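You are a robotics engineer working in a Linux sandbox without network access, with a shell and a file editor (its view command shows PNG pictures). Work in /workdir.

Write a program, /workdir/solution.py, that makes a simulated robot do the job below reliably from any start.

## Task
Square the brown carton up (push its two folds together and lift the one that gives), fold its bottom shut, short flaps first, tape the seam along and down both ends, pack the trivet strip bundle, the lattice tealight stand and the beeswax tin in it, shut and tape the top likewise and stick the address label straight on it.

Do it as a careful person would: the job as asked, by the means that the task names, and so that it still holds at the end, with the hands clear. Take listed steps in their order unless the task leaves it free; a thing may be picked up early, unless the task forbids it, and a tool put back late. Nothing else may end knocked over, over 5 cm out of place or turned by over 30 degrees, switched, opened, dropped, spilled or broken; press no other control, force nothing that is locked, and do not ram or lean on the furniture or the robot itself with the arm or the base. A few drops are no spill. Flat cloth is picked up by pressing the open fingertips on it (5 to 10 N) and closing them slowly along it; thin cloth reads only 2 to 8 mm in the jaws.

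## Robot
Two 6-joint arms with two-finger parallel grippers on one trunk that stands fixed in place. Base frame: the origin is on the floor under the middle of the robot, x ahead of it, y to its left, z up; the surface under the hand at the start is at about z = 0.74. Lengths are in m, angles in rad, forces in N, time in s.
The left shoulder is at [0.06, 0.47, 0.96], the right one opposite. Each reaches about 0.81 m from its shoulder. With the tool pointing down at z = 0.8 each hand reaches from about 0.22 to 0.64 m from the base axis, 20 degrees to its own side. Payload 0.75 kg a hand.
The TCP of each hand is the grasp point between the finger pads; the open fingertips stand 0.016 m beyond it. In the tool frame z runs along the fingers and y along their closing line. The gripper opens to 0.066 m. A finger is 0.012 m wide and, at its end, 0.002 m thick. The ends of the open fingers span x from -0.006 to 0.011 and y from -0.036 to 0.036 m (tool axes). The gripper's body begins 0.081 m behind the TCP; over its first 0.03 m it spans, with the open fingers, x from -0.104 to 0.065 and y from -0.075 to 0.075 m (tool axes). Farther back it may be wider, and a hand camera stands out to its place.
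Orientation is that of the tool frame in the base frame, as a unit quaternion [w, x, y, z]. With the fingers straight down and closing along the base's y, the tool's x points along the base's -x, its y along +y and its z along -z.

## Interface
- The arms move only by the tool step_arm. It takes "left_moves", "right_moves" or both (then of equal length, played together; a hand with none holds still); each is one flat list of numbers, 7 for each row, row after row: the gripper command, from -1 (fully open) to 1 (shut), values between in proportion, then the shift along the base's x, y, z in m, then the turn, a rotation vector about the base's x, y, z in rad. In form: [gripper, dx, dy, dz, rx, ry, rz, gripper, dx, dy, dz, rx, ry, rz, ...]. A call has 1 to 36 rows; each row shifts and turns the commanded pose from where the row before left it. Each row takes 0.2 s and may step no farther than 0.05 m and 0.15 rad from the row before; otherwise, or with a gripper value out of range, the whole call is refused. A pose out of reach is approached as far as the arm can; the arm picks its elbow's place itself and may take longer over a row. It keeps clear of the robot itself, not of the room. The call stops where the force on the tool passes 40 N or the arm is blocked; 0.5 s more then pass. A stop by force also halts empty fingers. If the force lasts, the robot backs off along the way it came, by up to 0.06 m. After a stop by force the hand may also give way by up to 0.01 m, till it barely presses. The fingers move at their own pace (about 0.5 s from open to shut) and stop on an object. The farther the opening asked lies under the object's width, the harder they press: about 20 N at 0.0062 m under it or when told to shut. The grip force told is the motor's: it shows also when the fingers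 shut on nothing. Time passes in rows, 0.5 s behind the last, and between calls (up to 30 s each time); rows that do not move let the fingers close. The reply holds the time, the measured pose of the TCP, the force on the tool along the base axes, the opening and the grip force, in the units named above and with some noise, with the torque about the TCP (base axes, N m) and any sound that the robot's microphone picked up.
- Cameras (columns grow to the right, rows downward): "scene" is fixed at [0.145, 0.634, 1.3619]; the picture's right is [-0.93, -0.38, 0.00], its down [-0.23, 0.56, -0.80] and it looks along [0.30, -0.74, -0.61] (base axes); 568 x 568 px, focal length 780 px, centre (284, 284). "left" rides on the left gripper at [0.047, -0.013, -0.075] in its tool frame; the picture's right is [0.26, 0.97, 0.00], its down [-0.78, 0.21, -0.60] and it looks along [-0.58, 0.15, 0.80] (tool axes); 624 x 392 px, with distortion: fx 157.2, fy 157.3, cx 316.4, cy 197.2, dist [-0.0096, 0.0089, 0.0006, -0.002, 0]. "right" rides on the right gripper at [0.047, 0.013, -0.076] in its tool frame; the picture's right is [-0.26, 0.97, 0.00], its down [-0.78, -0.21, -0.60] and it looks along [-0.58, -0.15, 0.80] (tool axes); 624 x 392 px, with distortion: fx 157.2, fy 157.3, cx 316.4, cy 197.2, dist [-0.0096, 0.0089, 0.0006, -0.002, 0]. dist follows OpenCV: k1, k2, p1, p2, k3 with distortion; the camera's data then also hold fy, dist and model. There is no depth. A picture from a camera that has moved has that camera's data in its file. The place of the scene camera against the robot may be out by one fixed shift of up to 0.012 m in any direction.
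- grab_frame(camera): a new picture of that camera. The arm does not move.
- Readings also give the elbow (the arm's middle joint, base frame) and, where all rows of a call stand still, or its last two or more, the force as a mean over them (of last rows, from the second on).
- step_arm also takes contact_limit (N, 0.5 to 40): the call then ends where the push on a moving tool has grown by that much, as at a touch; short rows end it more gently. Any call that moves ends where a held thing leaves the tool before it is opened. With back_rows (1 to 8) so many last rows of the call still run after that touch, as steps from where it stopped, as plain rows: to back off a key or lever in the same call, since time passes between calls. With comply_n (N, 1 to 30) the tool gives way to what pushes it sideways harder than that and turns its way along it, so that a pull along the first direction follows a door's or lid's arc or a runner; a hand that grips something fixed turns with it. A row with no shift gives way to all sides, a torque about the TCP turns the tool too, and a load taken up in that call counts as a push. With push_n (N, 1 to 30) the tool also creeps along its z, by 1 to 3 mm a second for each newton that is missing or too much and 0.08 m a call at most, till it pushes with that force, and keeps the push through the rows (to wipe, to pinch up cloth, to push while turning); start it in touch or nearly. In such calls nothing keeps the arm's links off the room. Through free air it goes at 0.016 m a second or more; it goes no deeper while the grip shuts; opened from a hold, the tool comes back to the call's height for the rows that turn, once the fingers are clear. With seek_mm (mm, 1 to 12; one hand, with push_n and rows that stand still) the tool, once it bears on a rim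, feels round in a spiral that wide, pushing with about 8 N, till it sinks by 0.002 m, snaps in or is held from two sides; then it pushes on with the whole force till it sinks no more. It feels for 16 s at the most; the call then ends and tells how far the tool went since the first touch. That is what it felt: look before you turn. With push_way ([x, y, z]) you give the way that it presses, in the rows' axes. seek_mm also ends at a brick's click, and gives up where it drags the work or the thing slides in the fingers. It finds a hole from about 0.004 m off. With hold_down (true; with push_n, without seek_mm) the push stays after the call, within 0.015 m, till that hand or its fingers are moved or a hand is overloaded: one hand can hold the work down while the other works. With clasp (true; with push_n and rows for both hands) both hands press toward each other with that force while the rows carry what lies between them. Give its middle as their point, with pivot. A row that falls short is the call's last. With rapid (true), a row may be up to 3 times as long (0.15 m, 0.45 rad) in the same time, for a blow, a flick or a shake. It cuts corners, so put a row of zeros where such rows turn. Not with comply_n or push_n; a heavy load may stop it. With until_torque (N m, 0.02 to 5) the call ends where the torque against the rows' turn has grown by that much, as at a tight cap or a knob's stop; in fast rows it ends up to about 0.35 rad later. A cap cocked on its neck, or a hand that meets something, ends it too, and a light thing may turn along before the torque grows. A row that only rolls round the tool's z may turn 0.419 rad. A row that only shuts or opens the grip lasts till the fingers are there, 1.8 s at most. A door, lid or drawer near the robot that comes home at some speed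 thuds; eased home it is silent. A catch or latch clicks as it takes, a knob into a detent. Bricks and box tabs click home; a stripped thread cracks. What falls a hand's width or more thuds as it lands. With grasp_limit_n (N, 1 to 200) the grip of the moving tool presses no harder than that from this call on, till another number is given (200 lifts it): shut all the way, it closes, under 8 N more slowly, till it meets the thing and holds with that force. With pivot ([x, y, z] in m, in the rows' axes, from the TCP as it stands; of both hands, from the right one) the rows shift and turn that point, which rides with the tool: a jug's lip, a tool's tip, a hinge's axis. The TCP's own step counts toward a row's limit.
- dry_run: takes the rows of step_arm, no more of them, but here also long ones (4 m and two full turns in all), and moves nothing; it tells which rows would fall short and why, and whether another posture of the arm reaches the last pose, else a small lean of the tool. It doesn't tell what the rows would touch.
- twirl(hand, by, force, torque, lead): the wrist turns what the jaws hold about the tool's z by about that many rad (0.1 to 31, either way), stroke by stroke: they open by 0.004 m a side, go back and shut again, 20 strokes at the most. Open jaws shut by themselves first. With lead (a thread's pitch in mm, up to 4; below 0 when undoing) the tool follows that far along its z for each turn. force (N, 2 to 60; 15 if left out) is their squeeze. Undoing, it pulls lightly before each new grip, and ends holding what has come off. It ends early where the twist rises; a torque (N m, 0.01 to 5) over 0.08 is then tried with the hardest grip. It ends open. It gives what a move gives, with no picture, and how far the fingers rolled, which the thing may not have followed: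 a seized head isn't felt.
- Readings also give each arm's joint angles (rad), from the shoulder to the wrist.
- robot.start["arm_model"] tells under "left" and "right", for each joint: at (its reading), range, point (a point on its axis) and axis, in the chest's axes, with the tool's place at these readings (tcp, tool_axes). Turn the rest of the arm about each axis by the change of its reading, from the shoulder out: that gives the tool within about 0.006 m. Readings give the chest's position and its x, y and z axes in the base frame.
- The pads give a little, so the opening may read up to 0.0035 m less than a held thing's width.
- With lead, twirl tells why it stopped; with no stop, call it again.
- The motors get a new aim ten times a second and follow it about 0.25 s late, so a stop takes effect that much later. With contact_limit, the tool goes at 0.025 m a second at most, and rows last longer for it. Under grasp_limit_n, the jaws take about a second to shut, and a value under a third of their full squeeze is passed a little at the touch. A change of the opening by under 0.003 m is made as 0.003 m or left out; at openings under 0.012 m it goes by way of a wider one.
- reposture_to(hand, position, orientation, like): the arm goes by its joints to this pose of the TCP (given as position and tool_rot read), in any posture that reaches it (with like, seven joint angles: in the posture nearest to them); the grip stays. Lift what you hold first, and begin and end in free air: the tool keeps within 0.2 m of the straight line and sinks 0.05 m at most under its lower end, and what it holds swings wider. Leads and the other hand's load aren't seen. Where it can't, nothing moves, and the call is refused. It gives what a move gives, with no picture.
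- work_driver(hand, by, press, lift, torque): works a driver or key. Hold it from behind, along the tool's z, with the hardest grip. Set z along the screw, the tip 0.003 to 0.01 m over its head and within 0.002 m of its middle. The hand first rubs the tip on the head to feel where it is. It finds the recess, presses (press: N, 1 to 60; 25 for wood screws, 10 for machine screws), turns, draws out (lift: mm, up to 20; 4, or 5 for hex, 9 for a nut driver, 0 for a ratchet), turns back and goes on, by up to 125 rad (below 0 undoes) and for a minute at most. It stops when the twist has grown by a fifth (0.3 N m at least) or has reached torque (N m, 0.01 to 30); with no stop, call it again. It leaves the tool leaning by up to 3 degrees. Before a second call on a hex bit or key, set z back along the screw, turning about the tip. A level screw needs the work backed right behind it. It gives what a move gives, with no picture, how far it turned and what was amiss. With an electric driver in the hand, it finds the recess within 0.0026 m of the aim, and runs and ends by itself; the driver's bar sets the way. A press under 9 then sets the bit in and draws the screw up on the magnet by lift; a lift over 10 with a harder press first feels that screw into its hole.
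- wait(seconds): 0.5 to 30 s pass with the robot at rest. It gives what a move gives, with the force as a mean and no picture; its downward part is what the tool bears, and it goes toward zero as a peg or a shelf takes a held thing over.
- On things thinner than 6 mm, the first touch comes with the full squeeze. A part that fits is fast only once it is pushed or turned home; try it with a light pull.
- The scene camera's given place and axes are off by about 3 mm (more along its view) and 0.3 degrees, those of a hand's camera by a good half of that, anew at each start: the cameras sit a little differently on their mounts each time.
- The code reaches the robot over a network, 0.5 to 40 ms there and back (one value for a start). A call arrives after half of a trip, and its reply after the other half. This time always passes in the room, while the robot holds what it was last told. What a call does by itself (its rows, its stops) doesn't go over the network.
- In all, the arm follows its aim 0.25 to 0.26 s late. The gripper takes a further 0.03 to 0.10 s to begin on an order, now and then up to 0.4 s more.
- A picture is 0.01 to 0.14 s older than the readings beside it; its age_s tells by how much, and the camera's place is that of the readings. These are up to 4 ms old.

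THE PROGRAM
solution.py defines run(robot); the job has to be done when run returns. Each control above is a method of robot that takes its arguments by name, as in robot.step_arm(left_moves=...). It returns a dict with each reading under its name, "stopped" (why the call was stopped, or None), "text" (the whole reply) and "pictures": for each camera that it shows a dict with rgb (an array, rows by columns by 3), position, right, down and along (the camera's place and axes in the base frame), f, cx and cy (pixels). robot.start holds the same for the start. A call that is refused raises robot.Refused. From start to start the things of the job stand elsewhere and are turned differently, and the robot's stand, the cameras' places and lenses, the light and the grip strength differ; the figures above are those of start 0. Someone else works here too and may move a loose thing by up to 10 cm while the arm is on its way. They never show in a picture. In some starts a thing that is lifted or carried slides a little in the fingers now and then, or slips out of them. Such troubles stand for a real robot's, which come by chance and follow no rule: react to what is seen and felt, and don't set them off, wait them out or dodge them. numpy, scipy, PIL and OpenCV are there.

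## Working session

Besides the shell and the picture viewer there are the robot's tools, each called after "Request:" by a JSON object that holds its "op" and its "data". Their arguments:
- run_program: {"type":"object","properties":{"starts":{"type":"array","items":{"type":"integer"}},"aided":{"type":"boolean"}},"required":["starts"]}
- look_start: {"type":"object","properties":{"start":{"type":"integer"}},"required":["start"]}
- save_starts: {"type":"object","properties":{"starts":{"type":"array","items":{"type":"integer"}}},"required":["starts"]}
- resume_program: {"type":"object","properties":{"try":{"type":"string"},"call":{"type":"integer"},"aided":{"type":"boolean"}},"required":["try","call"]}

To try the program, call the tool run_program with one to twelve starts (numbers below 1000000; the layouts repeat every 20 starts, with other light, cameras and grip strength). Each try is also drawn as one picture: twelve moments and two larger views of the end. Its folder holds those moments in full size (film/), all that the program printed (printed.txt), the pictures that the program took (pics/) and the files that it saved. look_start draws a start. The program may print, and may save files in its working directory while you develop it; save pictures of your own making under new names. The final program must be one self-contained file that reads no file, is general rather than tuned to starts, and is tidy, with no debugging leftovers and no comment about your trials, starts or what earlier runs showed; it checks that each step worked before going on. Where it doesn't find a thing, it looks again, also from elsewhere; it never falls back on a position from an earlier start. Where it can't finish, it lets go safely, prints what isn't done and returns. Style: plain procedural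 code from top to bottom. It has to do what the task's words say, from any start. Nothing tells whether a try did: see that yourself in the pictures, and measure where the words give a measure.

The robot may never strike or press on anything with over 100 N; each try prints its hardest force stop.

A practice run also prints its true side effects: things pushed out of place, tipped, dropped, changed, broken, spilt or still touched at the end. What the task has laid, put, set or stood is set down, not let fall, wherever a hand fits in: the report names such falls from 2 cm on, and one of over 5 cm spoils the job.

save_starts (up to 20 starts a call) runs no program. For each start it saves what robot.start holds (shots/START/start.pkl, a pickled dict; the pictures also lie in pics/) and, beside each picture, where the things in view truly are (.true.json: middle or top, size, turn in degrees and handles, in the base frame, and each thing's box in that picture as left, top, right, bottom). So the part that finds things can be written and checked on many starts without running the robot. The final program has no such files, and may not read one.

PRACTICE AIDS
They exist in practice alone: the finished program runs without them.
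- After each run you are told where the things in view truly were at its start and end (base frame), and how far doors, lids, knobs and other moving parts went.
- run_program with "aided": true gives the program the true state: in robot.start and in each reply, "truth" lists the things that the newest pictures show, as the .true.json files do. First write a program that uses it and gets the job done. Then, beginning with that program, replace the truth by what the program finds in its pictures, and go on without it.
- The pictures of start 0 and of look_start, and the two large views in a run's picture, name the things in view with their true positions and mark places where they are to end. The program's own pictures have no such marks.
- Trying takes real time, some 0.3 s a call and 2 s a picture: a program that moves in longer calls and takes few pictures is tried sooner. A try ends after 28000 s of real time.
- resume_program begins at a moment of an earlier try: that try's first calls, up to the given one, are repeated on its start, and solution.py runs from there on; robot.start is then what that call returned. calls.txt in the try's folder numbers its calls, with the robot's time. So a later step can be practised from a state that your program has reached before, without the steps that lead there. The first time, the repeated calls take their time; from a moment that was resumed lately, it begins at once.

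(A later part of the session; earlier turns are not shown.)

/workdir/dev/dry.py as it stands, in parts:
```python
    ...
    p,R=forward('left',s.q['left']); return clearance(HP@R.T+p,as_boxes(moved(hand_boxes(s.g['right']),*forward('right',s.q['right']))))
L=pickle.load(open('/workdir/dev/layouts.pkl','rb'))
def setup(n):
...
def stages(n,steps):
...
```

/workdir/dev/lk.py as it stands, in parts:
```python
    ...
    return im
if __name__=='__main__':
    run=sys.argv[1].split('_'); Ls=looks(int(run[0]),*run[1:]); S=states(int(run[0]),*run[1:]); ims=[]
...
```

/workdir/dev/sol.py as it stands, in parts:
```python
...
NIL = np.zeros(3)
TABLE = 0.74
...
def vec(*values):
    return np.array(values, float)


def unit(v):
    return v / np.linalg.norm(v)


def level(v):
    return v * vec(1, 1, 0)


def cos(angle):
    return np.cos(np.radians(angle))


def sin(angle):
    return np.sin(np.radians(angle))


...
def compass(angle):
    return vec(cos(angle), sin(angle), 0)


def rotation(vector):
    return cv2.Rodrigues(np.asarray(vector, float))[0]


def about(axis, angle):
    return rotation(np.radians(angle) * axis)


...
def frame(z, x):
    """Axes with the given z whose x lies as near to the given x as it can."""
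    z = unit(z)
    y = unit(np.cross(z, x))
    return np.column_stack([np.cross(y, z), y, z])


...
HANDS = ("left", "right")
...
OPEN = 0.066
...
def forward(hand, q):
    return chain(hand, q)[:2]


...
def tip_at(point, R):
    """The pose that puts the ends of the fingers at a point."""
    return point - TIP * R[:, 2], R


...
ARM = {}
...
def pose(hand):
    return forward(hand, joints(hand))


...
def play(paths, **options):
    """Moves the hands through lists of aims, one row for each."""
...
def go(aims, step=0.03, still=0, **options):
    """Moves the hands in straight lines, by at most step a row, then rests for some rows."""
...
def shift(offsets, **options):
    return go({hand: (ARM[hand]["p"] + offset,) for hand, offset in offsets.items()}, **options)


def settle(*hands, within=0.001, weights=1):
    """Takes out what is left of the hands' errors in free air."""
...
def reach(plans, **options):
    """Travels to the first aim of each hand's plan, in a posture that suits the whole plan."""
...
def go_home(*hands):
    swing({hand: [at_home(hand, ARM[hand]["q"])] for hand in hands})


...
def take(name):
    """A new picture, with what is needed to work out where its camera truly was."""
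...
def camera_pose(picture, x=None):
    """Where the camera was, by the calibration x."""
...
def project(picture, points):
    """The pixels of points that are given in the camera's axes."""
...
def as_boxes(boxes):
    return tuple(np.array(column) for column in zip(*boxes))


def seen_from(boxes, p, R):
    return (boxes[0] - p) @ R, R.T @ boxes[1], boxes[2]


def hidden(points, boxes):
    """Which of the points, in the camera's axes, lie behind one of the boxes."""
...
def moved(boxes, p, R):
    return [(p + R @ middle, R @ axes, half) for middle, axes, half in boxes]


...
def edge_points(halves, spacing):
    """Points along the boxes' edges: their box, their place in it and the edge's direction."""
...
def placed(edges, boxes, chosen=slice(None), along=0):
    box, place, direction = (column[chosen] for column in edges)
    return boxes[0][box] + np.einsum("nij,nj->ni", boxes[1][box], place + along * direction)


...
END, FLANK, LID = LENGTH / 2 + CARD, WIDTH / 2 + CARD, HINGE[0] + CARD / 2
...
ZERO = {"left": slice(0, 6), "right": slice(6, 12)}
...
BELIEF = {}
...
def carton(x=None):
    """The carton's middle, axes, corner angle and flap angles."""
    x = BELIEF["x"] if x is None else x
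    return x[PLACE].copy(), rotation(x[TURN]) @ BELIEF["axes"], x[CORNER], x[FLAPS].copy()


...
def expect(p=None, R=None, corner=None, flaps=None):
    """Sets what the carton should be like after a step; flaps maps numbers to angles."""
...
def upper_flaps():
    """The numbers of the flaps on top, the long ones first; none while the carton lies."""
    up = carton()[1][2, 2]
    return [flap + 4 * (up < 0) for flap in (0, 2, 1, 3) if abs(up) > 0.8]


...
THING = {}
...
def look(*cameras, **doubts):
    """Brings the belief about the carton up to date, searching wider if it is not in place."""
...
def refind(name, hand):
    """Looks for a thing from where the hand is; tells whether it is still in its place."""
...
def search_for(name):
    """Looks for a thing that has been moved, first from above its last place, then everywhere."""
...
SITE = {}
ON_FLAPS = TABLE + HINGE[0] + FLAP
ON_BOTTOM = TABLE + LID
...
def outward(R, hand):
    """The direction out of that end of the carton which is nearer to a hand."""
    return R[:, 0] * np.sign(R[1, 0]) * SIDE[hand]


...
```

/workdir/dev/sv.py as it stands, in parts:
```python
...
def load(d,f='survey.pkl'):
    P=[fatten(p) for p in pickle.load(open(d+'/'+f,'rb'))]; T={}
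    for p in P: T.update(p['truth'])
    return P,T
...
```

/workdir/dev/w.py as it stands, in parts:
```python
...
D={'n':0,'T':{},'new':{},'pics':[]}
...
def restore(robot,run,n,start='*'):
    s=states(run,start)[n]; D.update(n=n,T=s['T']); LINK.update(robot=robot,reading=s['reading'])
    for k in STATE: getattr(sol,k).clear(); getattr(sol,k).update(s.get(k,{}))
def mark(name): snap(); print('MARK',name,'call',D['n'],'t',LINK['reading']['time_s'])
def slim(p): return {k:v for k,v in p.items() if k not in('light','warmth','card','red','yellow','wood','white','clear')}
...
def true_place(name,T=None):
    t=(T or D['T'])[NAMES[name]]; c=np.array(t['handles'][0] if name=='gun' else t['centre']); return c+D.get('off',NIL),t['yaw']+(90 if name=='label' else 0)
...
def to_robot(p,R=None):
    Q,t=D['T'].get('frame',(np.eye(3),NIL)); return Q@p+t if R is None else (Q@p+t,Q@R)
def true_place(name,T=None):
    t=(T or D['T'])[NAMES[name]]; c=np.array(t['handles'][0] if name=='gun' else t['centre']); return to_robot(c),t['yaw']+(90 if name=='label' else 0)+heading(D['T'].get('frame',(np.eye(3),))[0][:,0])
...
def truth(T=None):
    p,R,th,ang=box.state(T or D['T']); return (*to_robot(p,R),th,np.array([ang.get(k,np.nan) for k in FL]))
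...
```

```bash
cd /workdir && cut -c1-200 runs/057*/printed.txt | head -40; ls runs/057*/pics | tail -8; ls runs/056*/pics | tr '\n' ' '; cat dev/mont.py; python3 - <<'E'
import json,glob
j=json.load(open(sorted(glob.glob('/workdir/shots/15/pics/*right.true.json'))[0]))
for t in (j if isinstance(j,list) else j.get('things',j)):
    if 'gun' in t['name'] or 'label' in t['name']: print(t)
E
```

```text
half n=297 t=358 [ 0.368 -0.11   0.861] yaw -97 Z [-0.  0. -1.] th 89 bb=90 fb=90 ft=1 lb=90 rb=90 
   gun  h [-0.018  0.004  0.015] angle -3 twist -1 roller [-0.031 -0.033  0.25 ] at [ 0.357 -0.251  0.865]
round n=300 t=359 [ 0.368 -0.11   0.861] yaw -97 Z [-0.  0. -1.] th 89 bb=90 fb=90 ft=1 lb=90 rb=90 
      roller X 0.1410 Y -0.0057 Z 0.0041 F [-3.  3. -0.] e [ 3. -2. -0.]
   gun  h [-0.018  0.004  0.015] angle -3 twist -1 roller [-0.03  -0.033  0.249] at [ 0.356 -0.235  0.866]
near n=303 t=360 [ 0.368 -0.11   0.861] yaw -97 Z [-0.  0. -1.] th 89 bb=90 fb=90 ft=1 lb=90 rb=90 
      roller X 0.1258 Y -0.0023 Z 0.0051 F [  3.  -4. -10.] e [ 2.  1. -1.]
   SOUND 304 heard snap, rip
   push 304 None e [ 5. 12.  0.] k 1066 snap, rip
   gun  h [-0.018  0.003  0.015] angle -3 twist -4 roller [-0.031 -0.048  0.246] at [ 0.363 -0.229  0.851]
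wall n=306 t=362 [ 0.37  -0.107  0.862] yaw -97 Z [ 0.    0.01 -1.  ] th 89 bb=90 fb=90 lb=90 rb=90 
      roller X 0.1215 Y -0.0078 Z -0.0104 F [ 3. -9. -9.] e [ 3. -0.  0.]
   push 307 None e [ 4.  4. -3.] k 1082 None
   gun  h [-0.018  0.003  0.015] angle -3 twist -5 roller [-0.029 -0.053  0.245] at [ 0.362 -0.227  0.858]
up n=309 t=364 [ 0.37  -0.106  0.867] yaw -97 Z [ 0.01  0.06 -1.  ] th 89 bb=90 fb=90 lb=90 rb=90 
      roller X 0.1210 Y -0.0067 Z -0.0088 F [  2.  -8. -11.] e [ 3. -0. -3.]
   SOUND 310 heard rip
   push 310 None e [ 4.  2. -3.] k 1098 rip
   gun  h [-0.018  0.004  0.015] angle -3 twist -6 roller [-0.029 -0.053  0.245] at [ 0.366 -0.226  0.875]
up n=312 t=366 [ 0.37  -0.104  0.864] yaw -97 Z [ 0.    0.02 -1.  ] th 89 bb=90 fb=90 lb=90 rb=90 
      roller X 0.1211 Y -0.0098 Z 0.0110 F [  3. -10. -11.] e [ 4. -0. -3.]
   push 313 None e [ 4.  1. -3.] k 1111 None
   gun  h [-0.018  0.004  0.015] angle -3 twist -6 roller [-0.029 -0.053  0.245] at [ 0.366 -0.225  0.893]
up n=315 t=367 [ 0.37  -0.103  0.862] yaw -96 Z [-0.   -0.01 -1.  ] th 89 bb=90 fb=90 lb=90 rb=90 
      roller X 0.1214 Y -0.0095 Z 0.0305 F [  4. -11. -10.] e [ 4. -1. -3.]
   push 316 None e [ 4.  0. -3.] k 1123 None
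   gun  h [-0.017  0.004  0.015] angle -3 twist -5 roller [-0.028 -0.051  0.245] at [ 0.364 -0.223  0.914]
up n=318 t=369 [ 0.369 -0.106  0.872] yaw -97 Z [-0.01 -0.11 -0.99] th 89 bb=90 fb=90 lb=90 rb=90 
      roller X 0.1209 Y -0.0093 Z 0.0425 F [  2. -10.  -8.] e [ 4. -0. -3.]
   gun  h [-0.016  0.005  0.014] angle -2 twist -5 roller [-0.024 -0.048  0.246] at [ 0.344 -0.255  0.936]
off n=321 t=370 [ 0.362 -0.109  0.861] yaw -97 Z [-0.  0. -1.] th 89 bb=90 fb=90 lb=90 rb=90 
      roller X 0.1469 Y -0.0004 Z 0.0743 F [ 0.  1. -9.] e [-2.  1. -2.]
   resync [0. 1. 0.]
   SOUND 322 heard snap
   gun  h [-0.012  0.004  0.017] angle -1 twist -4 roller [-0.015 -0.047  0.249] at [ 0.324 -0.361  0.891]
off n=324 t=371 [ 0.362 -0.109  0.861] yaw -97 Z [-0.  0. -1.] th 89 bb=90 fb=90 lb=90 rb=90 
      roller X 0.2546 Y 0.0058 Z 0.0296 F [-1. -1. -8.] e [-3.  1. -2.]
   gun  h [-0.006  0.003  0.02 ] angle 1 twist -4 roller [-0.002 -0.048  0.252] at [ 0.311 -0.404  0.847]
look n=327 t=373 [ 0.362 -0.109  0.861] yaw -97 Z [-0.  0. -1.] th 89 bb=90 fb=90 lb=90 rb=90 
      roller X 0.2985 Y 0.0131 Z -0.0141 F [-5. -3. -8.] e [-2.  1. -4.]
356_scene.json
356_scene.png
358_scene.json
358_scene.png
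359_scene.json
359_scene.png
360_right.json
360_right.png
292_scene.json 292_scene.png 293_scene.json 293_scene.png 295_scene.json 295_scene.png 296_scene.json 296_scene.png 298_scene.json 298_scene.png 299_scene.json 299_scene.png 302_scene.json 302_scene.png 303_scene.json 303_scene.png 305_scene.json 305_scene.png 306_scene.json 306_scene.png 307_left.json 307_left.png 309_scene.json 309_scene.png 310_scene.json 310_scene.png 311_left.json 311_left.png 313_scene.json 313_scene.png 314_scene.json 314_scene.png 319_scene.json 319_scene.png 321_scene.json 321_scene.png 322_scene.json 322_scene.png 324_scene.json 324_scene.png 325_scene.json 325_scene.png 327_scene.json 327_scene.png 328_scene.json 328_scene.png 330_scene.json 330_scene.png 331_scene.json 331_scene.png 333_scene.json 333_scene.png 334_scene.json 334_scene.png 336_scene.json 336_scene.png 337_scene.json 337_scene.png 339_scene.json 339_scene.png 340_scene.json 340_scene.png 342_scene.json 342_scene.png 343_scene.json 343_scene.png 344_right.json 344_right.png 348_scene.json 348_scene.png 350_scene.json 350_scene.png 352_scene.json 352_scene.png 354_scene.json 354_scene.png 356_scene.json 356_scene.png 358_scene.json 358_scene.png 360_scene.json 360_scene.png 363_right.json 363_right.png 364_scene.json 364_scene.png 370_scene.json 370_scene.png 372_scene.json 372_scene.png 375_scene.json 375_scene.png 379_scene.json 379_scene.png 381_scene.json 381_scene.png import sys
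from PIL import Image, ImageDraw
import os
# usage: mont.py out cols scale files...
out,cols,sc=sys.argv[1],int(sys.argv[2]),float(sys.argv[3]); fs=sys.argv[4:]
ims=[Image.open(f).convert('RGB') for f in fs]
w=int(max(i.width for i in ims)*sc);h=int(max(i.height for i in ims)*sc)
W=Image.new('RGB',(w*min(cols,len(ims)),h*((len(ims)+cols-1)//cols)))
for k,(i,f) in enumerate(zip(ims,fs)):
    i=i.resize((int(i.width*sc),int(i.height*sc)),Image.LANCZOS)
    ImageDraw.Draw(i).text((3,3),os.path.basename(f)[:-4],fill=(0,255,255))
    W.paste(i,(w*(k%cols),h*(k//cols)))
W.save(out)
{'name': 'address label', 'centre': [0.54, 0.243, 0.815], 'size': [0.076, 0.114, 0.0], 'yaw': -106.0, 'tilt': 0, 'foot_top_z': [0.814, 0.816]}
```

```bash
cd /workdir && R=runs/056_start2/pics; python3 dev/mont.py /tmp/m.png 2 1 $R/307_left.png $R/311_left.png $R/344_right.png runs/057_start2/pics/360_right.png; python3 - <<'E'
from PIL import Image
im=Image.open('/workdir/runs/072_start35/film/'+sorted(__import__('os').listdir('/workdir/runs/072_start35/film'))[1]); print(im.size)
E
ls runs/072_start35/film; ls start0/pics
```

```text
(640, 400)
00_204s.png
01_214s.png
02_214s.png
03_254s.png
04_270s.png
05_288s.png
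06_288s.png
07_303s.png
08_327s.png
09_345s.png
10_345s.png
11_356s.png
000_left.json
000_left.png
000_right.json
000_right.png
000_scene.json
000_scene.png
```

View /tmp/m.png

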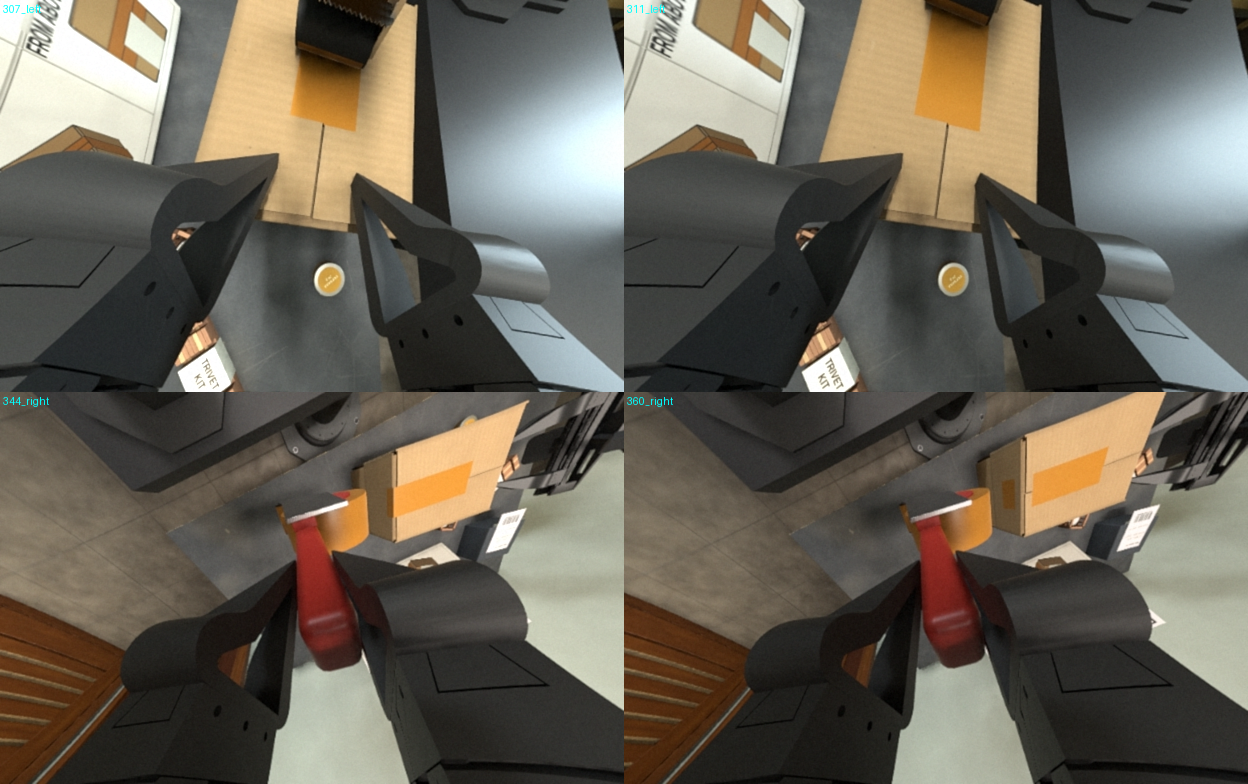

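```bash
cd /workdir && cat > dev/src/h_tape.py <<'E'
# ---------------------------------------------------------------- taping
# The gun's x runs along its handle to its head and its y toward its roll. It is gripped from
# above as it lies, and swings down in the fingers as it is lifted.

ROLLER, ROLLER_RADIUS = vec(0.235, -0.0335, 0), 0.012
GUN = {}


def seam():
    """The middle of the upper seam and the way along it to the right."""
    p, R, _, _ = carton()
    return p + LID * Z, unit(level(outward(R, "right")))


def gun_arc(place, yaw, rise, length):
    """The pose of the hand that holds the gun's handle while its head rests on the table."""
    way = compass(yaw)
    return (place + (0.244 - length * cos(rise)) * way + (TABLE + 0.015 + 0.014 * cos(rise) + length * sin(rise)) * Z,
            frame(sin(20) * way - cos(20) * Z, -way))


def take_gun():
    for _ in range(3):
        grip = gun_arc(*THING["gun"], 0, 0.252)
        reach({"right": [(grip[0] + 0.1 * Z, grip[1], OPEN), grip, gun_arc(*THING["gun"], 70, 0.28)]})
        if not refind("gun", "right"):
            search_for("gun")
            continue
        grip = gun_arc(*THING["gun"], 0, 0.252)
        go({"right": (grip[0] + 0.04 * Z, grip[1], 0.05)})
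        settle("right", within=0.002)
        go({"right": grip}, step=0.015)
        go({"right": (None, None, 0)}, still=3)
        play({"right": [gun_arc(*THING["gun"], rise, 0.252) for rise in range(3, 72, 4)]}, free=False)
        shift({"right": 0.07 * Z}, step=0.012, still=2)
        measure_gun()
        return
    raise RuntimeError("the tape gun could not be taken")


def gun_aim(point, lean, push=NIL):
    """The aim that puts the roller's middle at a point, with the handle leaning to the right."""
    along = seam()[1]
    head, roll = -cos(lean) * Z - sin(lean) * along, sin(lean) * Z - cos(lean) * along
    R = np.column_stack([head, roll, np.cross(head, roll)]) @ GUN["R"].T
    return point - R @ (GUN["p"] + GUN["R"] @ ROLLER), R, 0, push


def holding_aim(ahead, up, push=NIL):
    """The left fingertips on both sides of the seam, so far ahead of its middle and above it."""
    top, along = seam()
    return *tip_at(top + ahead * along + up * Z, frame(along - Z, Z)), 0.054, push


def hold_flaps():
    reach({"left": [(*holding_aim(-0.1, 0.08)[:2], OPEN), holding_aim(-0.08, 0), holding_aim(-0.13, -0.05)]})
    look("left", slide=0.001)
    go({"left": holding_aim(-0.08, 0.055)})
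    settle("left", within=0.002)
    for up, force in ((0.035, 1), (0.02, 5), (0.002, 9)):
        go({"left": holding_aim(-0.08, up, -force * Z)}, step=0.008, free=False)
    expect(flaps=dict.fromkeys(upper_flaps(), 90))
    look("left", slide=0.003)


def tape_top():
    top, along = seam()
    top = top + ROLLER_RADIUS * Z
    go({"right": gun_aim(top + 0.02 * along + 0.03 * Z, 18)}, step=0.02)
    measure_gun()
    go({"right": gun_aim(top + 0.012 * Z, 18)}, step=0.015)
    settle("right", within=0.002)
    go({"right": gun_aim(top, 18, -2 * Z)}, step=0.005, free=False)
    go({"right": gun_aim(top, 18, -7.5 * Z)}, still=2)
    TELL('on')
    for x in (0.03,0.06,0.09,0.105,0.12,0.135):
        go({"right": gun_aim(top + x*along, 18-60*x, -7.5 * Z)},step=0.005)
        TELL(x)
    go({"right": gun_aim(top + 0.15 * along, 20)}, step=0.01, free=False)


def tape_wall():
    top, along = seam()
    go({"left": holding_aim(-0.08, 0.015)}, free=False)
    go({"left": holding_aim(-0.13, 0.015), "right": gun_aim(top + 0.15 * along, 55)})
    go({"left": holding_aim(-0.125, -0.025), "right": gun_aim(top + 0.145 * along - 0.015 * Z, 90)})
    measure_gun()

    def aims(depth, back, force):
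        return {"left": holding_aim(-END - 0.002 - back, -depth, force * along),
                "right": gun_aim(top + (END + ROLLER_RADIUS + back) * along - depth * Z, 90, -force * along)}

    go(aims(0.02, 0.012, 0))
    settle(*HANDS, within=0.002)
    TELL('near')
    go(aims(0.02, 0, 1.5), step=0.004, free=False)
    TELL('touch')
    go(aims(0.02, 0, 7.5), still=2)
    TELL('press')
    for depth in (0.03,0.04,0.05):
        go(aims(depth, 0, 7.5),step=0.004)
        TELL(depth)
    go(aims(0.045, 0.02, 0), step=0.01, free=False)
    go({"right": gun_aim(top + 0.22 * along - 0.02 * Z, 50)}, step=0.02)
    go({"right": gun_aim(top + 0.27 * along - 0.04 * Z, 8)}, step=0.02)
    TELL('end')


def put_gun(place, yaw):
    length = (GUN["p"] + GUN["R"] @ ROLLER)[2] + 0.01
    first = gun_arc(place, yaw, 68, length)
    go({"right": (first[0] + 0.08 * Z, first[1])}, step=0.025)
    go({"right": first}, step=0.012, free=False)
    play({"right": [gun_arc(place, yaw, rise, length) for rise in range(64, -1, -4)]}, free=False)
    go({"right": (None, None, 0.05)}, still=2)
    shift({"right": 0.1 * Z}, step=0.02)
    THING["gun"] = place, yaw


def measure_gun(): pass
def TELL(tag): pass


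E
cat >> dev/w.py <<'E'
def true_gun(T):
    g=T['red tape gun']; p,R=pose('right'); h,c=[R.T@(to_robot(np.array(v))-p) for v in (g['handles'][0],g['centre'])]
    ax=unit((c-h)*[1,0,1]); tw=np.arctan2((c-h)[1],np.hypot((c-h)[0],(c-h)[2]))-np.arctan2(.018,.093); G=rotation(tw*np.cross(ax,Y))@np.column_stack([ax,Y,np.cross(ax,Y)])
    return h,G,np.degrees(np.arctan2(ax[0],ax[2])),np.degrees(tw)
def tell_gun(tag,cams=('right',)):
    if D.get('dry'): return
    pics=[take(c) for c in cams]; T={}
    for q in pics: T.update(q['truth'])
    with open('guns.pkl','ab') as f: pickle.dump(dict(tag=tag,n=D['n'],B={k:v.copy() for k,v in BELIEF.items()},pics=[slim(p) for p in pics],T=T,frame=D['T'].get('frame')),f)
    if 'red tape gun' not in T: print(tag,'no gun'); return
    h,G,a,tw=true_gun(T); p,R=pose('right'); r=p+R@(h+G@ROLLER); s='%s n=%d h %s swing %.1f twist %.1f'%(tag,D['n'],(h*1000).round(),a,tw)
    try:
        q,Q,th,g=truth(T); u=outward(Q,'right'); d=r-q-LID*Z; s+=' roller %.0f %.0f %.0f'%(1000*(d@u),1000*(d@np.cross(Z,u)),1000*d[2])+' carton %s tilt %.1f'%(((q-carton()[0])*1000).round(),np.degrees(np.arccos(abs(Q[2,2]))))
    except Exception: pass
    print(s,'e',[((pose(k)[0]-ARM[k]['p'])*1000).round() for k in HANDS]); return h,G
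def true_measure():
    if D.get('dry'): GUN.update(p=vec(0,0,0.018),R=about(Y,10)@np.column_stack([Z,Y,-X])); return
    GUN['p'],GUN['R']=tell_gun('measure')
E
dev/build; cat > solution.py <<'E'
import sys; sys.path.insert(0,'/workdir/dev')
from w import *
sol.measure_gun=true_measure; sol.TELL=lambda t:tell_gun(t,('right','left'))
def body_():
    go_home(*HANDS)
    take_gun(); mark('gun')
    top,along=seam()
    go({"right": gun_aim(top+0.28*along+0.03*Z,8)},step=0.025)
    hold_flaps(); mark('held')
    tape_top(); mark('top')
    tape_wall(); mark('wall')
    put_gun(*THING['gun']); mark('put')
@guard
def run(robot):
    restore(robot,74,171); body_()
    tell_gun('put'); print(true_place('gun'),THING['gun'])
E
cat > /tmp/d5.py <<'E'
import sys; sys.path.insert(0,'/workdir/dev'); sys.path.insert(0,'/workdir')
from dry import *
sol.measure_gun=true_measure; D['ignore']=('gun',)
def put(up): SITE['spot']=vec(0.32,-0.17,0); expect(vec(0.32,-0.17,ON_BOTTOM if up>0 else ON_FLAPS),frame(up*Z,Y),90,dict.fromkeys(range(8),0)); expect(flaps=dict(zip(upper_flaps(),(52,52,87,87))))
def over():
    top,along=seam(); go({"right": gun_aim(top+0.28*along+0.03*Z,8)},step=0.025)
A=[('take',take_gun),('over',over),('hold',hold_flaps),('top',tape_top),('wall',tape_wall),('put',lambda:put_gun(*THING['gun']))]
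stages(15,[('p',lambda:put(-1))]+A)
stages(15,[('p',lambda:put(1))]+A)
E
python3 /tmp/d5.py
```

```text
15 take FAIL the right hand cannot reach [ 0.65 -0.51  1.07] [('shift', 305), ('go', 300)] (0s)
15 take FAIL the right hand cannot reach [ 0.65 -0.51  1.07] [('shift', 305), ('go', 300)] (0s)
```

```bash
cd /workdir && python3 - <<'E'
import pickle,numpy as np
L=pickle.load(open('dev/layouts.pkl','rb'))
for n in range(20):
    T=L[n][0]; print(n,*['%s %.3f %.3f %.0f |'%(k[:4],*T[k][0][:2],T[k][1]) for k in ('gun','leaflet','label')])
E
```

```text
0 gun 0.360 -0.568 8 | leaf 0.556 -0.178 -6 | labe 0.548 0.119 29 |
1 gun 0.301 -0.596 2 | leaf 0.465 -0.265 -1 | labe 0.536 0.095 -6 |
2 gun 0.367 -0.579 25 | leaf 0.589 -0.165 -2 | labe 0.614 0.184 -13 |
3 gun 0.426 -0.576 3 | leaf 0.602 -0.196 3 | labe 0.592 0.114 -1 |
4 gun 0.352 -0.722 17 | leaf 0.644 -0.270 -6 | labe 0.605 0.043 24 |
5 gun 0.355 -0.594 27 | leaf 0.623 -0.180 0 | labe 0.532 0.142 17 |
6 gun 0.402 -0.526 14 | leaf 0.646 -0.156 10 | labe 0.505 0.190 0 |
7 gun 0.373 -0.660 9 | leaf 0.655 -0.275 2 | labe 0.440 0.115 -1 |
8 gun 0.399 -0.663 5 | leaf 0.596 -0.239 -2 | labe 0.522 0.112 4 |
9 gun 0.334 -0.584 12 | leaf 0.603 -0.215 1 | labe 0.486 0.153 1 |
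10 gun 0.335 -0.486 13 | leaf 0.603 -0.114 0 | labe 0.485 0.254 1 |
11 gun 0.338 -0.603 8 | leaf 0.643 -0.332 -1 | labe 0.568 0.129 -11 |
12 gun 0.276 -0.537 11 | leaf 0.550 -0.170 0 | labe 0.437 0.199 -1 |
13 gun 0.395 -0.508 1 | leaf 0.587 -0.162 0 | labe 0.579 0.164 4 |
14 gun 0.301 -0.577 12 | leaf 0.616 -0.246 4 | labe 0.522 0.098 18 |
15 gun 0.486 -0.524 4 | leaf 0.633 -0.205 7 | labe 0.547 0.235 -17 |
16 gun 0.288 -0.641 6 | leaf 0.596 -0.302 2 | labe 0.496 0.073 -19 |
17 gun 0.296 -0.597 7 | leaf 0.611 -0.297 -4 | labe 0.531 0.081 26 |
18 gun 0.449 -0.608 13 | leaf 0.635 -0.253 5 | labe 0.596 0.142 27 |
19 gun 0.347 -0.619 11 | leaf 0.616 -0.313 2 | labe 0.549 0.084 10 |
```

```bash
cd /workdir && python3 - <<'E'
s=open('dev/src/h_tape.py').read()
a=s.index('def gun_arc'); b=s.index('def gun_aim')
s=s[:a]+'''def gun_arc(rise, head=0.244, length=0.252, lean=20):
    """The pose of the hand that holds the gun's handle while its head rests on the table."""
    place, way = THING["gun"][0], compass(THING["gun"][1])
    return (place + (head - length * cos(rise)) * way + (TABLE + 0.015 + 0.014 * cos(rise) + length * sin(rise)) * Z,
            frame(sin(lean) * way - cos(lean) * Z, -way))


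def take_gun():
    def lift():
        return [gun_arc(rise, 0.244 - 0.0015 * rise) for rise in range(0, 73, 4)]

    for _ in range(3):
        reach({"right": [(lift()[0][0] + 0.1 * Z, lift()[0][1], OPEN), *lift()]})
        if not refind("gun", "right"):
            search_for("gun")
            continue
        go({"right": (lift()[0][0] + 0.04 * Z, lift()[0][1], 0.05)})
        settle("right", within=0.002)
        go({"right": lift()[0]}, step=0.015)
        go({"right": (None, None, 0)}, still=3)
        play({"right": lift()}, free=False)
        shift({"right": 0.07 * Z}, step=0.012, still=2)
        measure_gun()
        return
    raise RuntimeError("the tape gun could not be taken")


'''+s[b:]
a=s.index('def put_gun'); b=s.index('def measure_gun')
s=s[:a]+'''def put_gun():
    length = (GUN["p"] + GUN["R"] @ ROLLER)[2] + 0.01
    arc = [gun_arc(rise, 0.244, length, 20 + rise / 6) for rise in range(76, -1, -4)]
    go({"right": (arc[0][0] + 0.04 * Z, arc[0][1])}, step=0.02)
    go({"right": arc[0]}, step=0.01, free=False)
    play({"right": arc}, free=False)
    go({"right": (None, None, 0.05)}, still=2)
    shift({"right": 0.1 * Z}, step=0.02)


'''+s[b:]
open('dev/src/h_tape.py','w').write(s)
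E
sed -i "s/put_gun(\*THING\['gun'\])/put_gun()/" solution.py /tmp/d5.py; dev/build; python3 /tmp/d5.py
```

```text
15 |take room 100r lim 0.65 r 0.51 hh 588 body 100 |over room 100r lim 0.30 r 0.51 hh 564 body 100 |hold room 100l lim 0.64 r 0.51 hh 378 body 51 |top room 100r lim 0.31 r 0.52 hh 190 body 100 |wall room 70r lim 0.20 r 0.50 hh 317 body 64 |put room 100r lim 0.58 r 0.56 hh 411 body 100 (1s)
15 |take room 100r lim 0.65 r 0.51 hh 588 body 100 |over room 100r lim 0.53 r 0.50 hh 557 body 100 |hold room 78l lim 0.53 r 0.49 hh 378 body 51 |top room 100r lim 0.54 r 0.46 hh 190 body 100 |wall room 27l lim 0.30 r 0.49 hh 317 body 64 |put room 100r lim 0.66 r 0.56 hh 413 body 100 (0s)
```

Request:
{"op": "resume_program", "data": {"try": "074_start35", "call": 171, "aided": true}}

```text
start 35: the program ran to its end; ended at 440 s after 80 calls; force stops 0; side effects: none; picture: runs/075_start35/film.png
truly, at the start (base frame, m): brown carton middle [0.34, -0.105, 0.742], turned -87.0 degrees; trivet strip bundle middle [0.396, 0.238, 0.749], turned 41.0 degrees; brown carton inside top [0.295, -0.108, 0.813], turned -87.0 degrees; lattice tealight stand middle [0.342, 0.079, 0.76], turned 33.0 degrees; beeswax tin middle [0.599, 0.096, 0.75], turned 4.0 degrees; address label middle [0.54, 0.242, 0.815], turned -106.0 degrees; brown carton left wall middle [0.338, -0.07, 0.748], turned to 2.0 degrees (shut 90.0, open 0.0); brown carton left top flap middle [0.42, -0.066, 0.748], turned to 0.0 degrees (shut 90.0, open 0.0); brown carton left bottom flap middle [0.255, -0.074, 0.748], turned to 0.0 degrees (shut 90.0, open 0.0); brown carton front top flap middle [0.426, -0.101, 0.742], turned to 0.0 degrees (shut 90.0, open 0.0); brown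 carton front bottom flap middle [0.253, -0.11, 0.742], turned to 0.0 degrees (shut 90.0, open 0.0); brown carton back wall middle [0.347, -0.245, 0.751], turned to 178.0 degrees (shut 90.0, open 0.0); brown carton back top flap middle [0.433, -0.241, 0.751], turned to 0.0 degrees (shut 90.0, open 0.0); brown carton back bottom flap middle [0.261, -0.249, 0.751], turned to 0.0 degrees (shut 90.0, open 0.0); brown carton right wall middle [0.349, -0.28, 0.744], turned to 2.0 degrees (shut 90.0, open 0.0); brown carton right top flap middle [0.431, -0.276, 0.744], turned to -0.0 degrees (shut 90.0, open 0.0)
truly, at the end (base frame, m): brown carton middle [0.391, -0.168, 0.861], turned 94.0 degrees; trivet strip bundle middle [0.396, 0.238, 0.749], turned 41.0 degrees; lattice tealight stand middle [0.377, 0.127, 0.76], turned 1.0 degrees; beeswax tin middle [0.599, 0.096, 0.75], turned 4.0 degrees; address label middle [0.54, 0.242, 0.815], turned -106.0 degrees; brown carton right wall middle [0.312, -0.065, 0.861], turned to 89.1 degrees (shut 90.0, open 0.0); brown carton right bottom flap middle [0.314, -0.101, 0.908], turned to 90.0 degrees (shut 90.0, open 0.0); brown carton right top flap middle [0.312, -0.065, 0.779], turned to 0.0 degrees (shut 90.0, open 0.0); brown carton front bottom flap middle [0.356, -0.17, 0.912], turned to 90.3 degrees (shut 90.0, open 0.0); brown carton back bottom flap middle [0.283, -0.173, 0.912], turned to 90.3 degrees (shut 90.0, open 0.0); red tape gun middle [0.578, -0.495, 0.769], turned 5.0 degrees; brown carton back wall middle [0.248, -0.175, 0.861], turned to 90.9 degrees (shut 90.0, open 0.0); brown carton back top flap middle [0.248, -0.175, 0.775], turned to -0.2 degrees (shut 90.0, open 0.0); brown carton left bottom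 flap middle [0.325, -0.242, 0.908], turned to 90.0 degrees (shut 90.0, open 0.0); brown carton left wall middle [0.327, -0.278, 0.861], turned to 89.1 degrees (shut 90.0, open 0.0); brown carton left top flap middle [0.327, -0.278, 0.779], turned to -0.0 degrees (shut 90.0, open 0.0)
truly, parts that move: brown carton left wall turns from 90 (shut) to 0 (open) degrees: 2 at the start, 2 to 89.5 on the way, 89.1 at the end; brown carton left top flap turns from 90 (shut) to 0 (open) degrees: 0 at the start, 0 to 0 on the way, -0 at the end; brown carton left bottom flap turns from 90 (shut) to 0 (open) degrees: 0 at the start, 0 to 90.1 on the way, 90 at the end; brown carton front top flap turns from 90 (shut) to 0 (open) degrees: 0 at the start, 0 to 1.6 on the way, 1.4 at the end; brown carton front bottom flap turns from 90 (shut) to 0 (open) degrees: 0 at the start, 0 to 90.3 on the way, 90.3 at the end; brown carton back wall turns from 90 (shut) to 0 (open) degrees: 178 at the start, 90.5 to 178 on the way, 90.9 at the end; brown carton back top flap turns from 90 (shut) to 0 (open) degrees: 0 at the start, -0.2 to 1.1 on the way, -0.2 at the end; brown carton back bottom flap turns from 90 (shut) to 0 (open) degrees: 0 at the start, 0 to 90.4 on the way, 90.3 at the end
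```

```bash
cd /workdir && dev/p
```

```text
075_start35
measure n=180 h [-7 -1 16] swing -3.1 twist -0.6 roller 395 314 -93 carton [0 -1 -1] tilt 0.1 e [[-0 2 1] [1 -1 -17]]
MARK gun call 180 t 371.8
hold_flaps n=184 0.320 -0.169 0.861 yaw 92 c 89 f 1 1 1 0 54 88 52 87 | err -1 1 -0 a 0.5 c -0
hold_flaps n=191 0.322 -0.170 0.861 yaw 92 c 89 f 1 1 1 0 86 90 90 90 | err -1 1 -0 a 0.7 c -0
MARK held call 191 t 389.9
measure n=193 h [-9 -0 17] swing -3.3 twist -0.8 roller 20 -1 39 carton [1 -1 0] tilt 0.1 e [[1 -0 -1] [-2 1 -2]]
 heard 195 rip
on n=198 h [-9 -0 16] swing -3.3 twist -0.8 roller -1 3 12 carton [1 -1 0] tilt 0.1 e [[1 -0 -1] [2 -0 -0]]
 heard 199 rip
0.03 n=201 h [-9 -0 16] swing -4.0 twist 0.6 roller 18 2 12 carton [1 -1 0] tilt 0.1 e [[1 -1 -1] [1 4 -2]]
 heard 202 rip
0.06 n=204 h [-8 0 16] swing -3.8 twist 0.5 roller 49 1 11 carton [1 -1 0] tilt 0.1 e [[1 -1 -1] [1 3 -2]]
 heard 205 rip
0.09 n=207 h [-9 -0 16] swing -3.7 twist 0.6 roller 79 1 12 carton [1 -1 0] tilt 0.1 e [[1 -1 -1] [1 3 -1]]
 heard 208 rip
0.105 n=210 h [-8 0 17] swing -3.8 twist 0.5 roller 95 1 11 carton [1 -1 0] tilt 0.1 e [[1 -1 -1] [1 1 -1]]
0.12 n=213 h [-8 -0 17] swing -3.6 twist -0.2 roller 122 0 7 carton [1 -1 0] tilt 0.1 e [[1 -1 -1] [2 -3 -4]]
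0.135 n=216 h [-8 0 17] swing -3.9 twist -0.5 roller 137 2 5 carton [1 -1 0] tilt 0.1 e [[1 -1 -1] [4 -1 -6]]
MARK top call 217 t 407.7
measure n=221 h [-8 0 17] swing -4.0 twist -2.3 roller 150 6 -28 carton [1 -0 0] tilt 0.0 e [[-0 -2 2] [2 -3 -3]]
near n=225 h [-7 0 17] swing -4.2 twist -2.1 roller 131 1 -20 carton [1 -0 0] tilt 0.0 e [[0 -1 -1] [0 1 -2]]
 heard 226 rip
touch n=228 h [-8 0 17] swing -3.2 twist -6.8 roller 122 -3 -40 carton [1 -4 2] tilt 1.1 e [[1 1 0] [-1 -2 -1]]
press n=231 h [-8 -1 16] swing -3.3 twist -7.3 roller 124 -3 -47 carton [1 -4 6] tilt 3.2 e [[3 -0 2] [-1 -1 0]]
 heard 232 rip
0.03 n=234 h [-7 -0 16] swing -3.6 twist -7.6 roller 127 -2 -65 carton [1 -5 11] tilt 6.9 e [[3 -1 7] [1 -0 -0]]
0.04 n=237 h [-8 -1 16] swing -3.1 twist -7.4 roller 128 -4 -76 carton [1 -7 13] tilt 7.6 e [[4 -2 7] [1 -0 0]]
0.05 n=240 h [-8 -0 16] swing -3.7 twist -7.3 roller 129 -2 -87 carton [1 -8 14] tilt 8.2 e [[4 -1 7] [0 0 -0]]
 heard 242 snap
end n=245 h [-8 -1 16] swing -3.5 twist -7.4 roller 283 -11 -39 carton [-1 -5 0] tilt 0.1 e [[2 2 -1] [-4 1 0]]
MARK wall call 245 t 426.1
MARK put call 250 t 439.6
put n=251 h [27 -3 100] swing -70.2 twist 0.1 roller 389 379 -145 carton [-1 -5 0] tilt 0.0 e [[2 2 0] [-0 0 3]]
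[0.483 -0.5267 0.769 ] 4.159712644931524 [0.49 -0.524 0 ] 4.0
```

```bash
cd /workdir; R=runs/075_start35/pics; ls $R | grep png | tr '\n' ' '; python3 dev/mont.py /tmp/m.png 2 1 $(ls $R/*right.png | sed -n '3p;10p;12p;18p')
```

```text
215_right.png 218_right.png 225_right.png 230_left.png 237_left.png 239_right.png 243_right.png 244_left.png 246_right.png 247_left.png 249_right.png 250_left.png 252_right.png 253_left.png 255_right.png 256_left.png 259_right.png 260_left.png 262_right.png 263_left.png 268_right.png 271_right.png 272_left.png 274_right.png 275_left.png 277_right.png 278_left.png 280_right.png 281_left.png 283_right.png 284_left.png 286_right.png 287_left.png 292_right.png 293_left.png 299_right.png 
```

View /tmp/m.png

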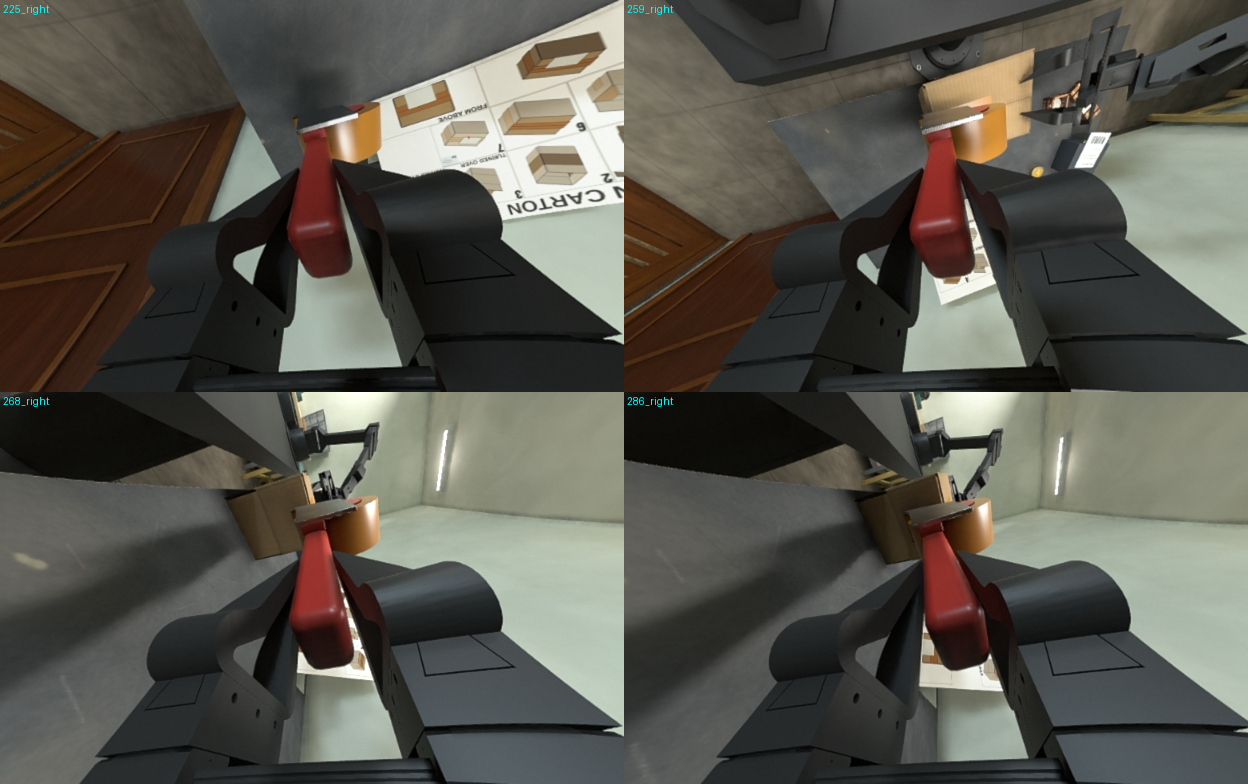

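```bash
cd /workdir && R=runs/075_start35/pics; python3 - <<'E'
from PIL import Image
R='/workdir/runs/075_start35/pics/'
a=Image.open(R+'292_right.png').crop((300,0,600,200)).resize((750,500),Image.LANCZOS); b=Image.open(R+'263_left.png').crop((200,0,500,200)).resize((750,500),Image.LANCZOS)
W=Image.new('RGB',(1500,500)); W.paste(a,(0,0)); W.paste(b,(750,0)); W.save('/tmp/m.png')
E
```

```text
(no output)
```

View /tmp/m.png

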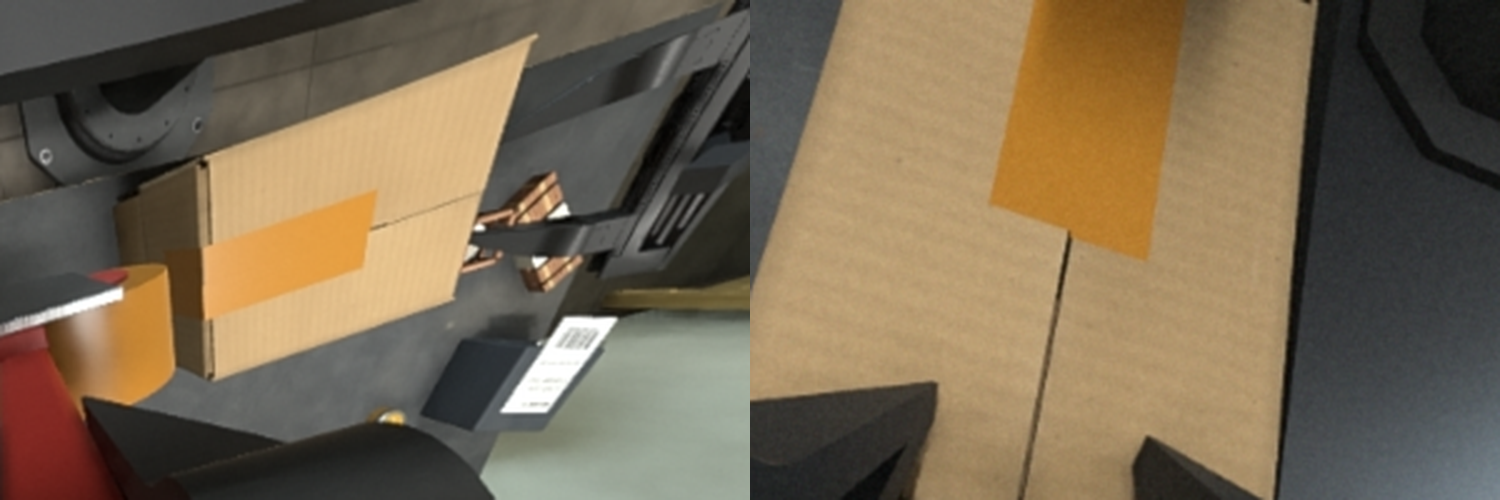

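```bash
cd /workdir && cat dev/sv.py dev/lk.py | head -70; cat > /tmp/g1.py <<'E'
import sys; sys.path.insert(0,'/workdir/dev')
from w import *
from sv import fatten
def loadall(f):
    o=[]
    with open(f,'rb') as h:
        while True:
            try: o.append(pickle.load(h))
            except EOFError: return o
def tg(e):
    g=e['T']['red tape gun']; D['T']['frame']=e['frame']; pic=e['pics'][0]; p,R=forward('right',pic['joints']['right']+BELIEF['x'][ZERO['right']])
    h,c=[R.T@(to_robot(np.array(v))-p) for v in (g['handles'][0],g['centre'])]
    ax=unit((c-h)*[1,0,1]); tw=np.arctan2((c-h)[1],np.hypot((c-h)[0],(c-h)[2]))-np.arctan2(.018,.093); G=rotation(tw*np.cross(ax,Y))@np.column_stack([ax,Y,np.cross(ax,Y)])
    return p,R,h,G,np.degrees(np.arctan2(ax[0],ax[2])),np.degrees(tw)
def draw(pic,boxes,sc=5,crop=(270,90,400,290)):
    im=cv2.resize(pic['rgb'],None,fx=sc,fy=sc,interpolation=cv2.INTER_CUBIC); B=seen_from(as_boxes(boxes),*camera_pose(pic)); pts=placed(edge_points(B[2],0.002),B); pts=pts[~hidden(pts,B)]
    for u in project(pic,pts): cv2.circle(im,tuple(int(v) for v in (u+.5)*sc),1,(0,255,255),-1)
    return im[crop[1]*sc:crop[3]*sc,crop[0]*sc:crop[2]*sc]
if __name__=='__main__':
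    E=loadall('/workdir/runs/075_start35/guns.pkl'); ims=[]
    M=[(vec(0,0,0),np.eye(3),vec(.06,.011,.015))]+[(vec(.13,.024,0),about(Z,a),vec(.055*cos(11.25),.055*sin(11.25),.024)) for a in np.arange(0,180,22.5)]
    for e in (E[0],E[13]):
        BELIEF.update(e['B']); p,R,h,G,a,tw=tg(e); ims.append(draw(e['pics'][0],moved(moved(M,h,G),p,R)))
    cv2.imwrite('/tmp/m.png',np.hstack(ims)[...,::-1])
E
python3 /tmp/g1.py
```

```text
import sys; sys.path.insert(0,'/workdir/dev')
from w import *
class Fake:
    def __init__(s,p): s.p=p
    def grab_frame(s,camera): p=s.p; return {'pictures':{camera:dict(rgb=p['rgb'],position=p['place'],right=p['axes'][:,0],down=p['axes'][:,1],along=p['axes'][:,2],f=p['focal'][0],fy=p['focal'][1],cx=p['centre'][0],cy=p['centre'][1],dist=p['lens'])}}
def fatten(p):
    keep=dict(LINK); rj,op=sol.read_joints,sol.opening; sol.read_joints=lambda h:p['joints'][h]; sol.opening=lambda h:p['gaps'][h]; LINK['robot']=Fake(p); c=sol.call; sol.call=lambda n,**k:LINK['robot'].grab_frame(**k)
    import w; q=w._take(p['name']); sol.read_joints,sol.opening,sol.call=rj,op,c; LINK.update(keep); return {**p,**q}
def load(d,f='survey.pkl'):
    P=[fatten(p) for p in pickle.load(open(d+'/'+f,'rb'))]; T={}
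    for p in P: T.update(p['truth'])
    return P,T
RUNS=sorted(glob.glob('/workdir/runs/06[56]_*'),key=lambda d:d[-2:])
def reset(): BELIEF.update(x=np.zeros(45),P=np.zeros((45,45)),axes=np.eye(3))
def robot_mask(p):
    H,W=p['rgb'].shape[:2]; u,v=np.meshgrid(np.arange(0,W,2),np.arange(0,H,2)); P=np.stack([(u-p['centre'][0])/p['focal'][0],(v-p['centre'][1])/p['focal'][1],1+0*u],-1).reshape(-1,3)*2
    return cv2.resize(hidden(P,seen_from(robot_boxes(p),*camera_pose(p))).reshape(u.shape).astype('u1'),(W,H),interpolation=0)
def sheet(ims,cols,f='/tmp/m.png',scale=1):
    h=max(i.shape[0] for i in ims); w=max(i.shape[1] for i in ims); ims=[np.pad(i,((0,h-i.shape[0]),(0,w-i.shape[1]),(0,0))) for i in ims]
    while len(ims)%cols: ims.append(ims[0]*0)
    m=np.vstack([np.hstack(ims[i:i+cols]) for i in range(0,len(ims),cols)]); cv2.imwrite(f,cv2.resize(m,None,fx=scale,fy=scale,interpolation=cv2.INTER_AREA if scale<1 else cv2.INTER_CUBIC)[...,::-1])
if __name__=='__main__':
    reset(); P,T=load(RUNS[3]); ims=[]
    for p in P:
        if p['name']=='scene': continue
        im=p['rgb'].copy(); cv2.drawContours(im,cv2.findContours(robot_mask(p),1,1)[0],-1,(0,255,0)); ims.append(im)
    sheet(ims,3)
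"""python3 dev/lk.py run [start] idx...: the pictures of looks with the belief after them drawn in"""
import sys; sys.path.insert(0,'/workdir/dev')
from sv import *
def looks(run,start='*'):
    o=[]
    with open(glob.glob(f'/workdir/runs/{run:03d}_start{start}')[0]+'/looks.pkl','rb') as f:
        while True:
            try: o.append(pickle.load(f))
            except EOFError: return o
def draw(p,boxes=None,col=(0,255,0),im=None):
    im=p['rgb'].copy() if im is None else im; b=seen_from(boxes or carton_boxes(*carton()),*camera_pose(p)); e=edge_points(b[2],0.004); P=placed(e,b); P=P[in_frame(p,P)]; P=P[~hidden(P,b)]
    for u,v in project(p,P): im[int(round(v)),int(round(u))]=col
    return im
if __name__=='__main__':
    run=sys.argv[1].split('_'); Ls=looks(int(run[0]),*run[1:]); S=states(int(run[0]),*run[1:]); ims=[]
    for i in map(int,sys.argv[2:]):
        L=Ls[i]; BELIEF.update(S[L['n']]['BELIEF']); ims+=[draw(p) for p in L['pics']]
    sheet(ims,2,scale=1.2 if len(ims)<5 else 1)
```

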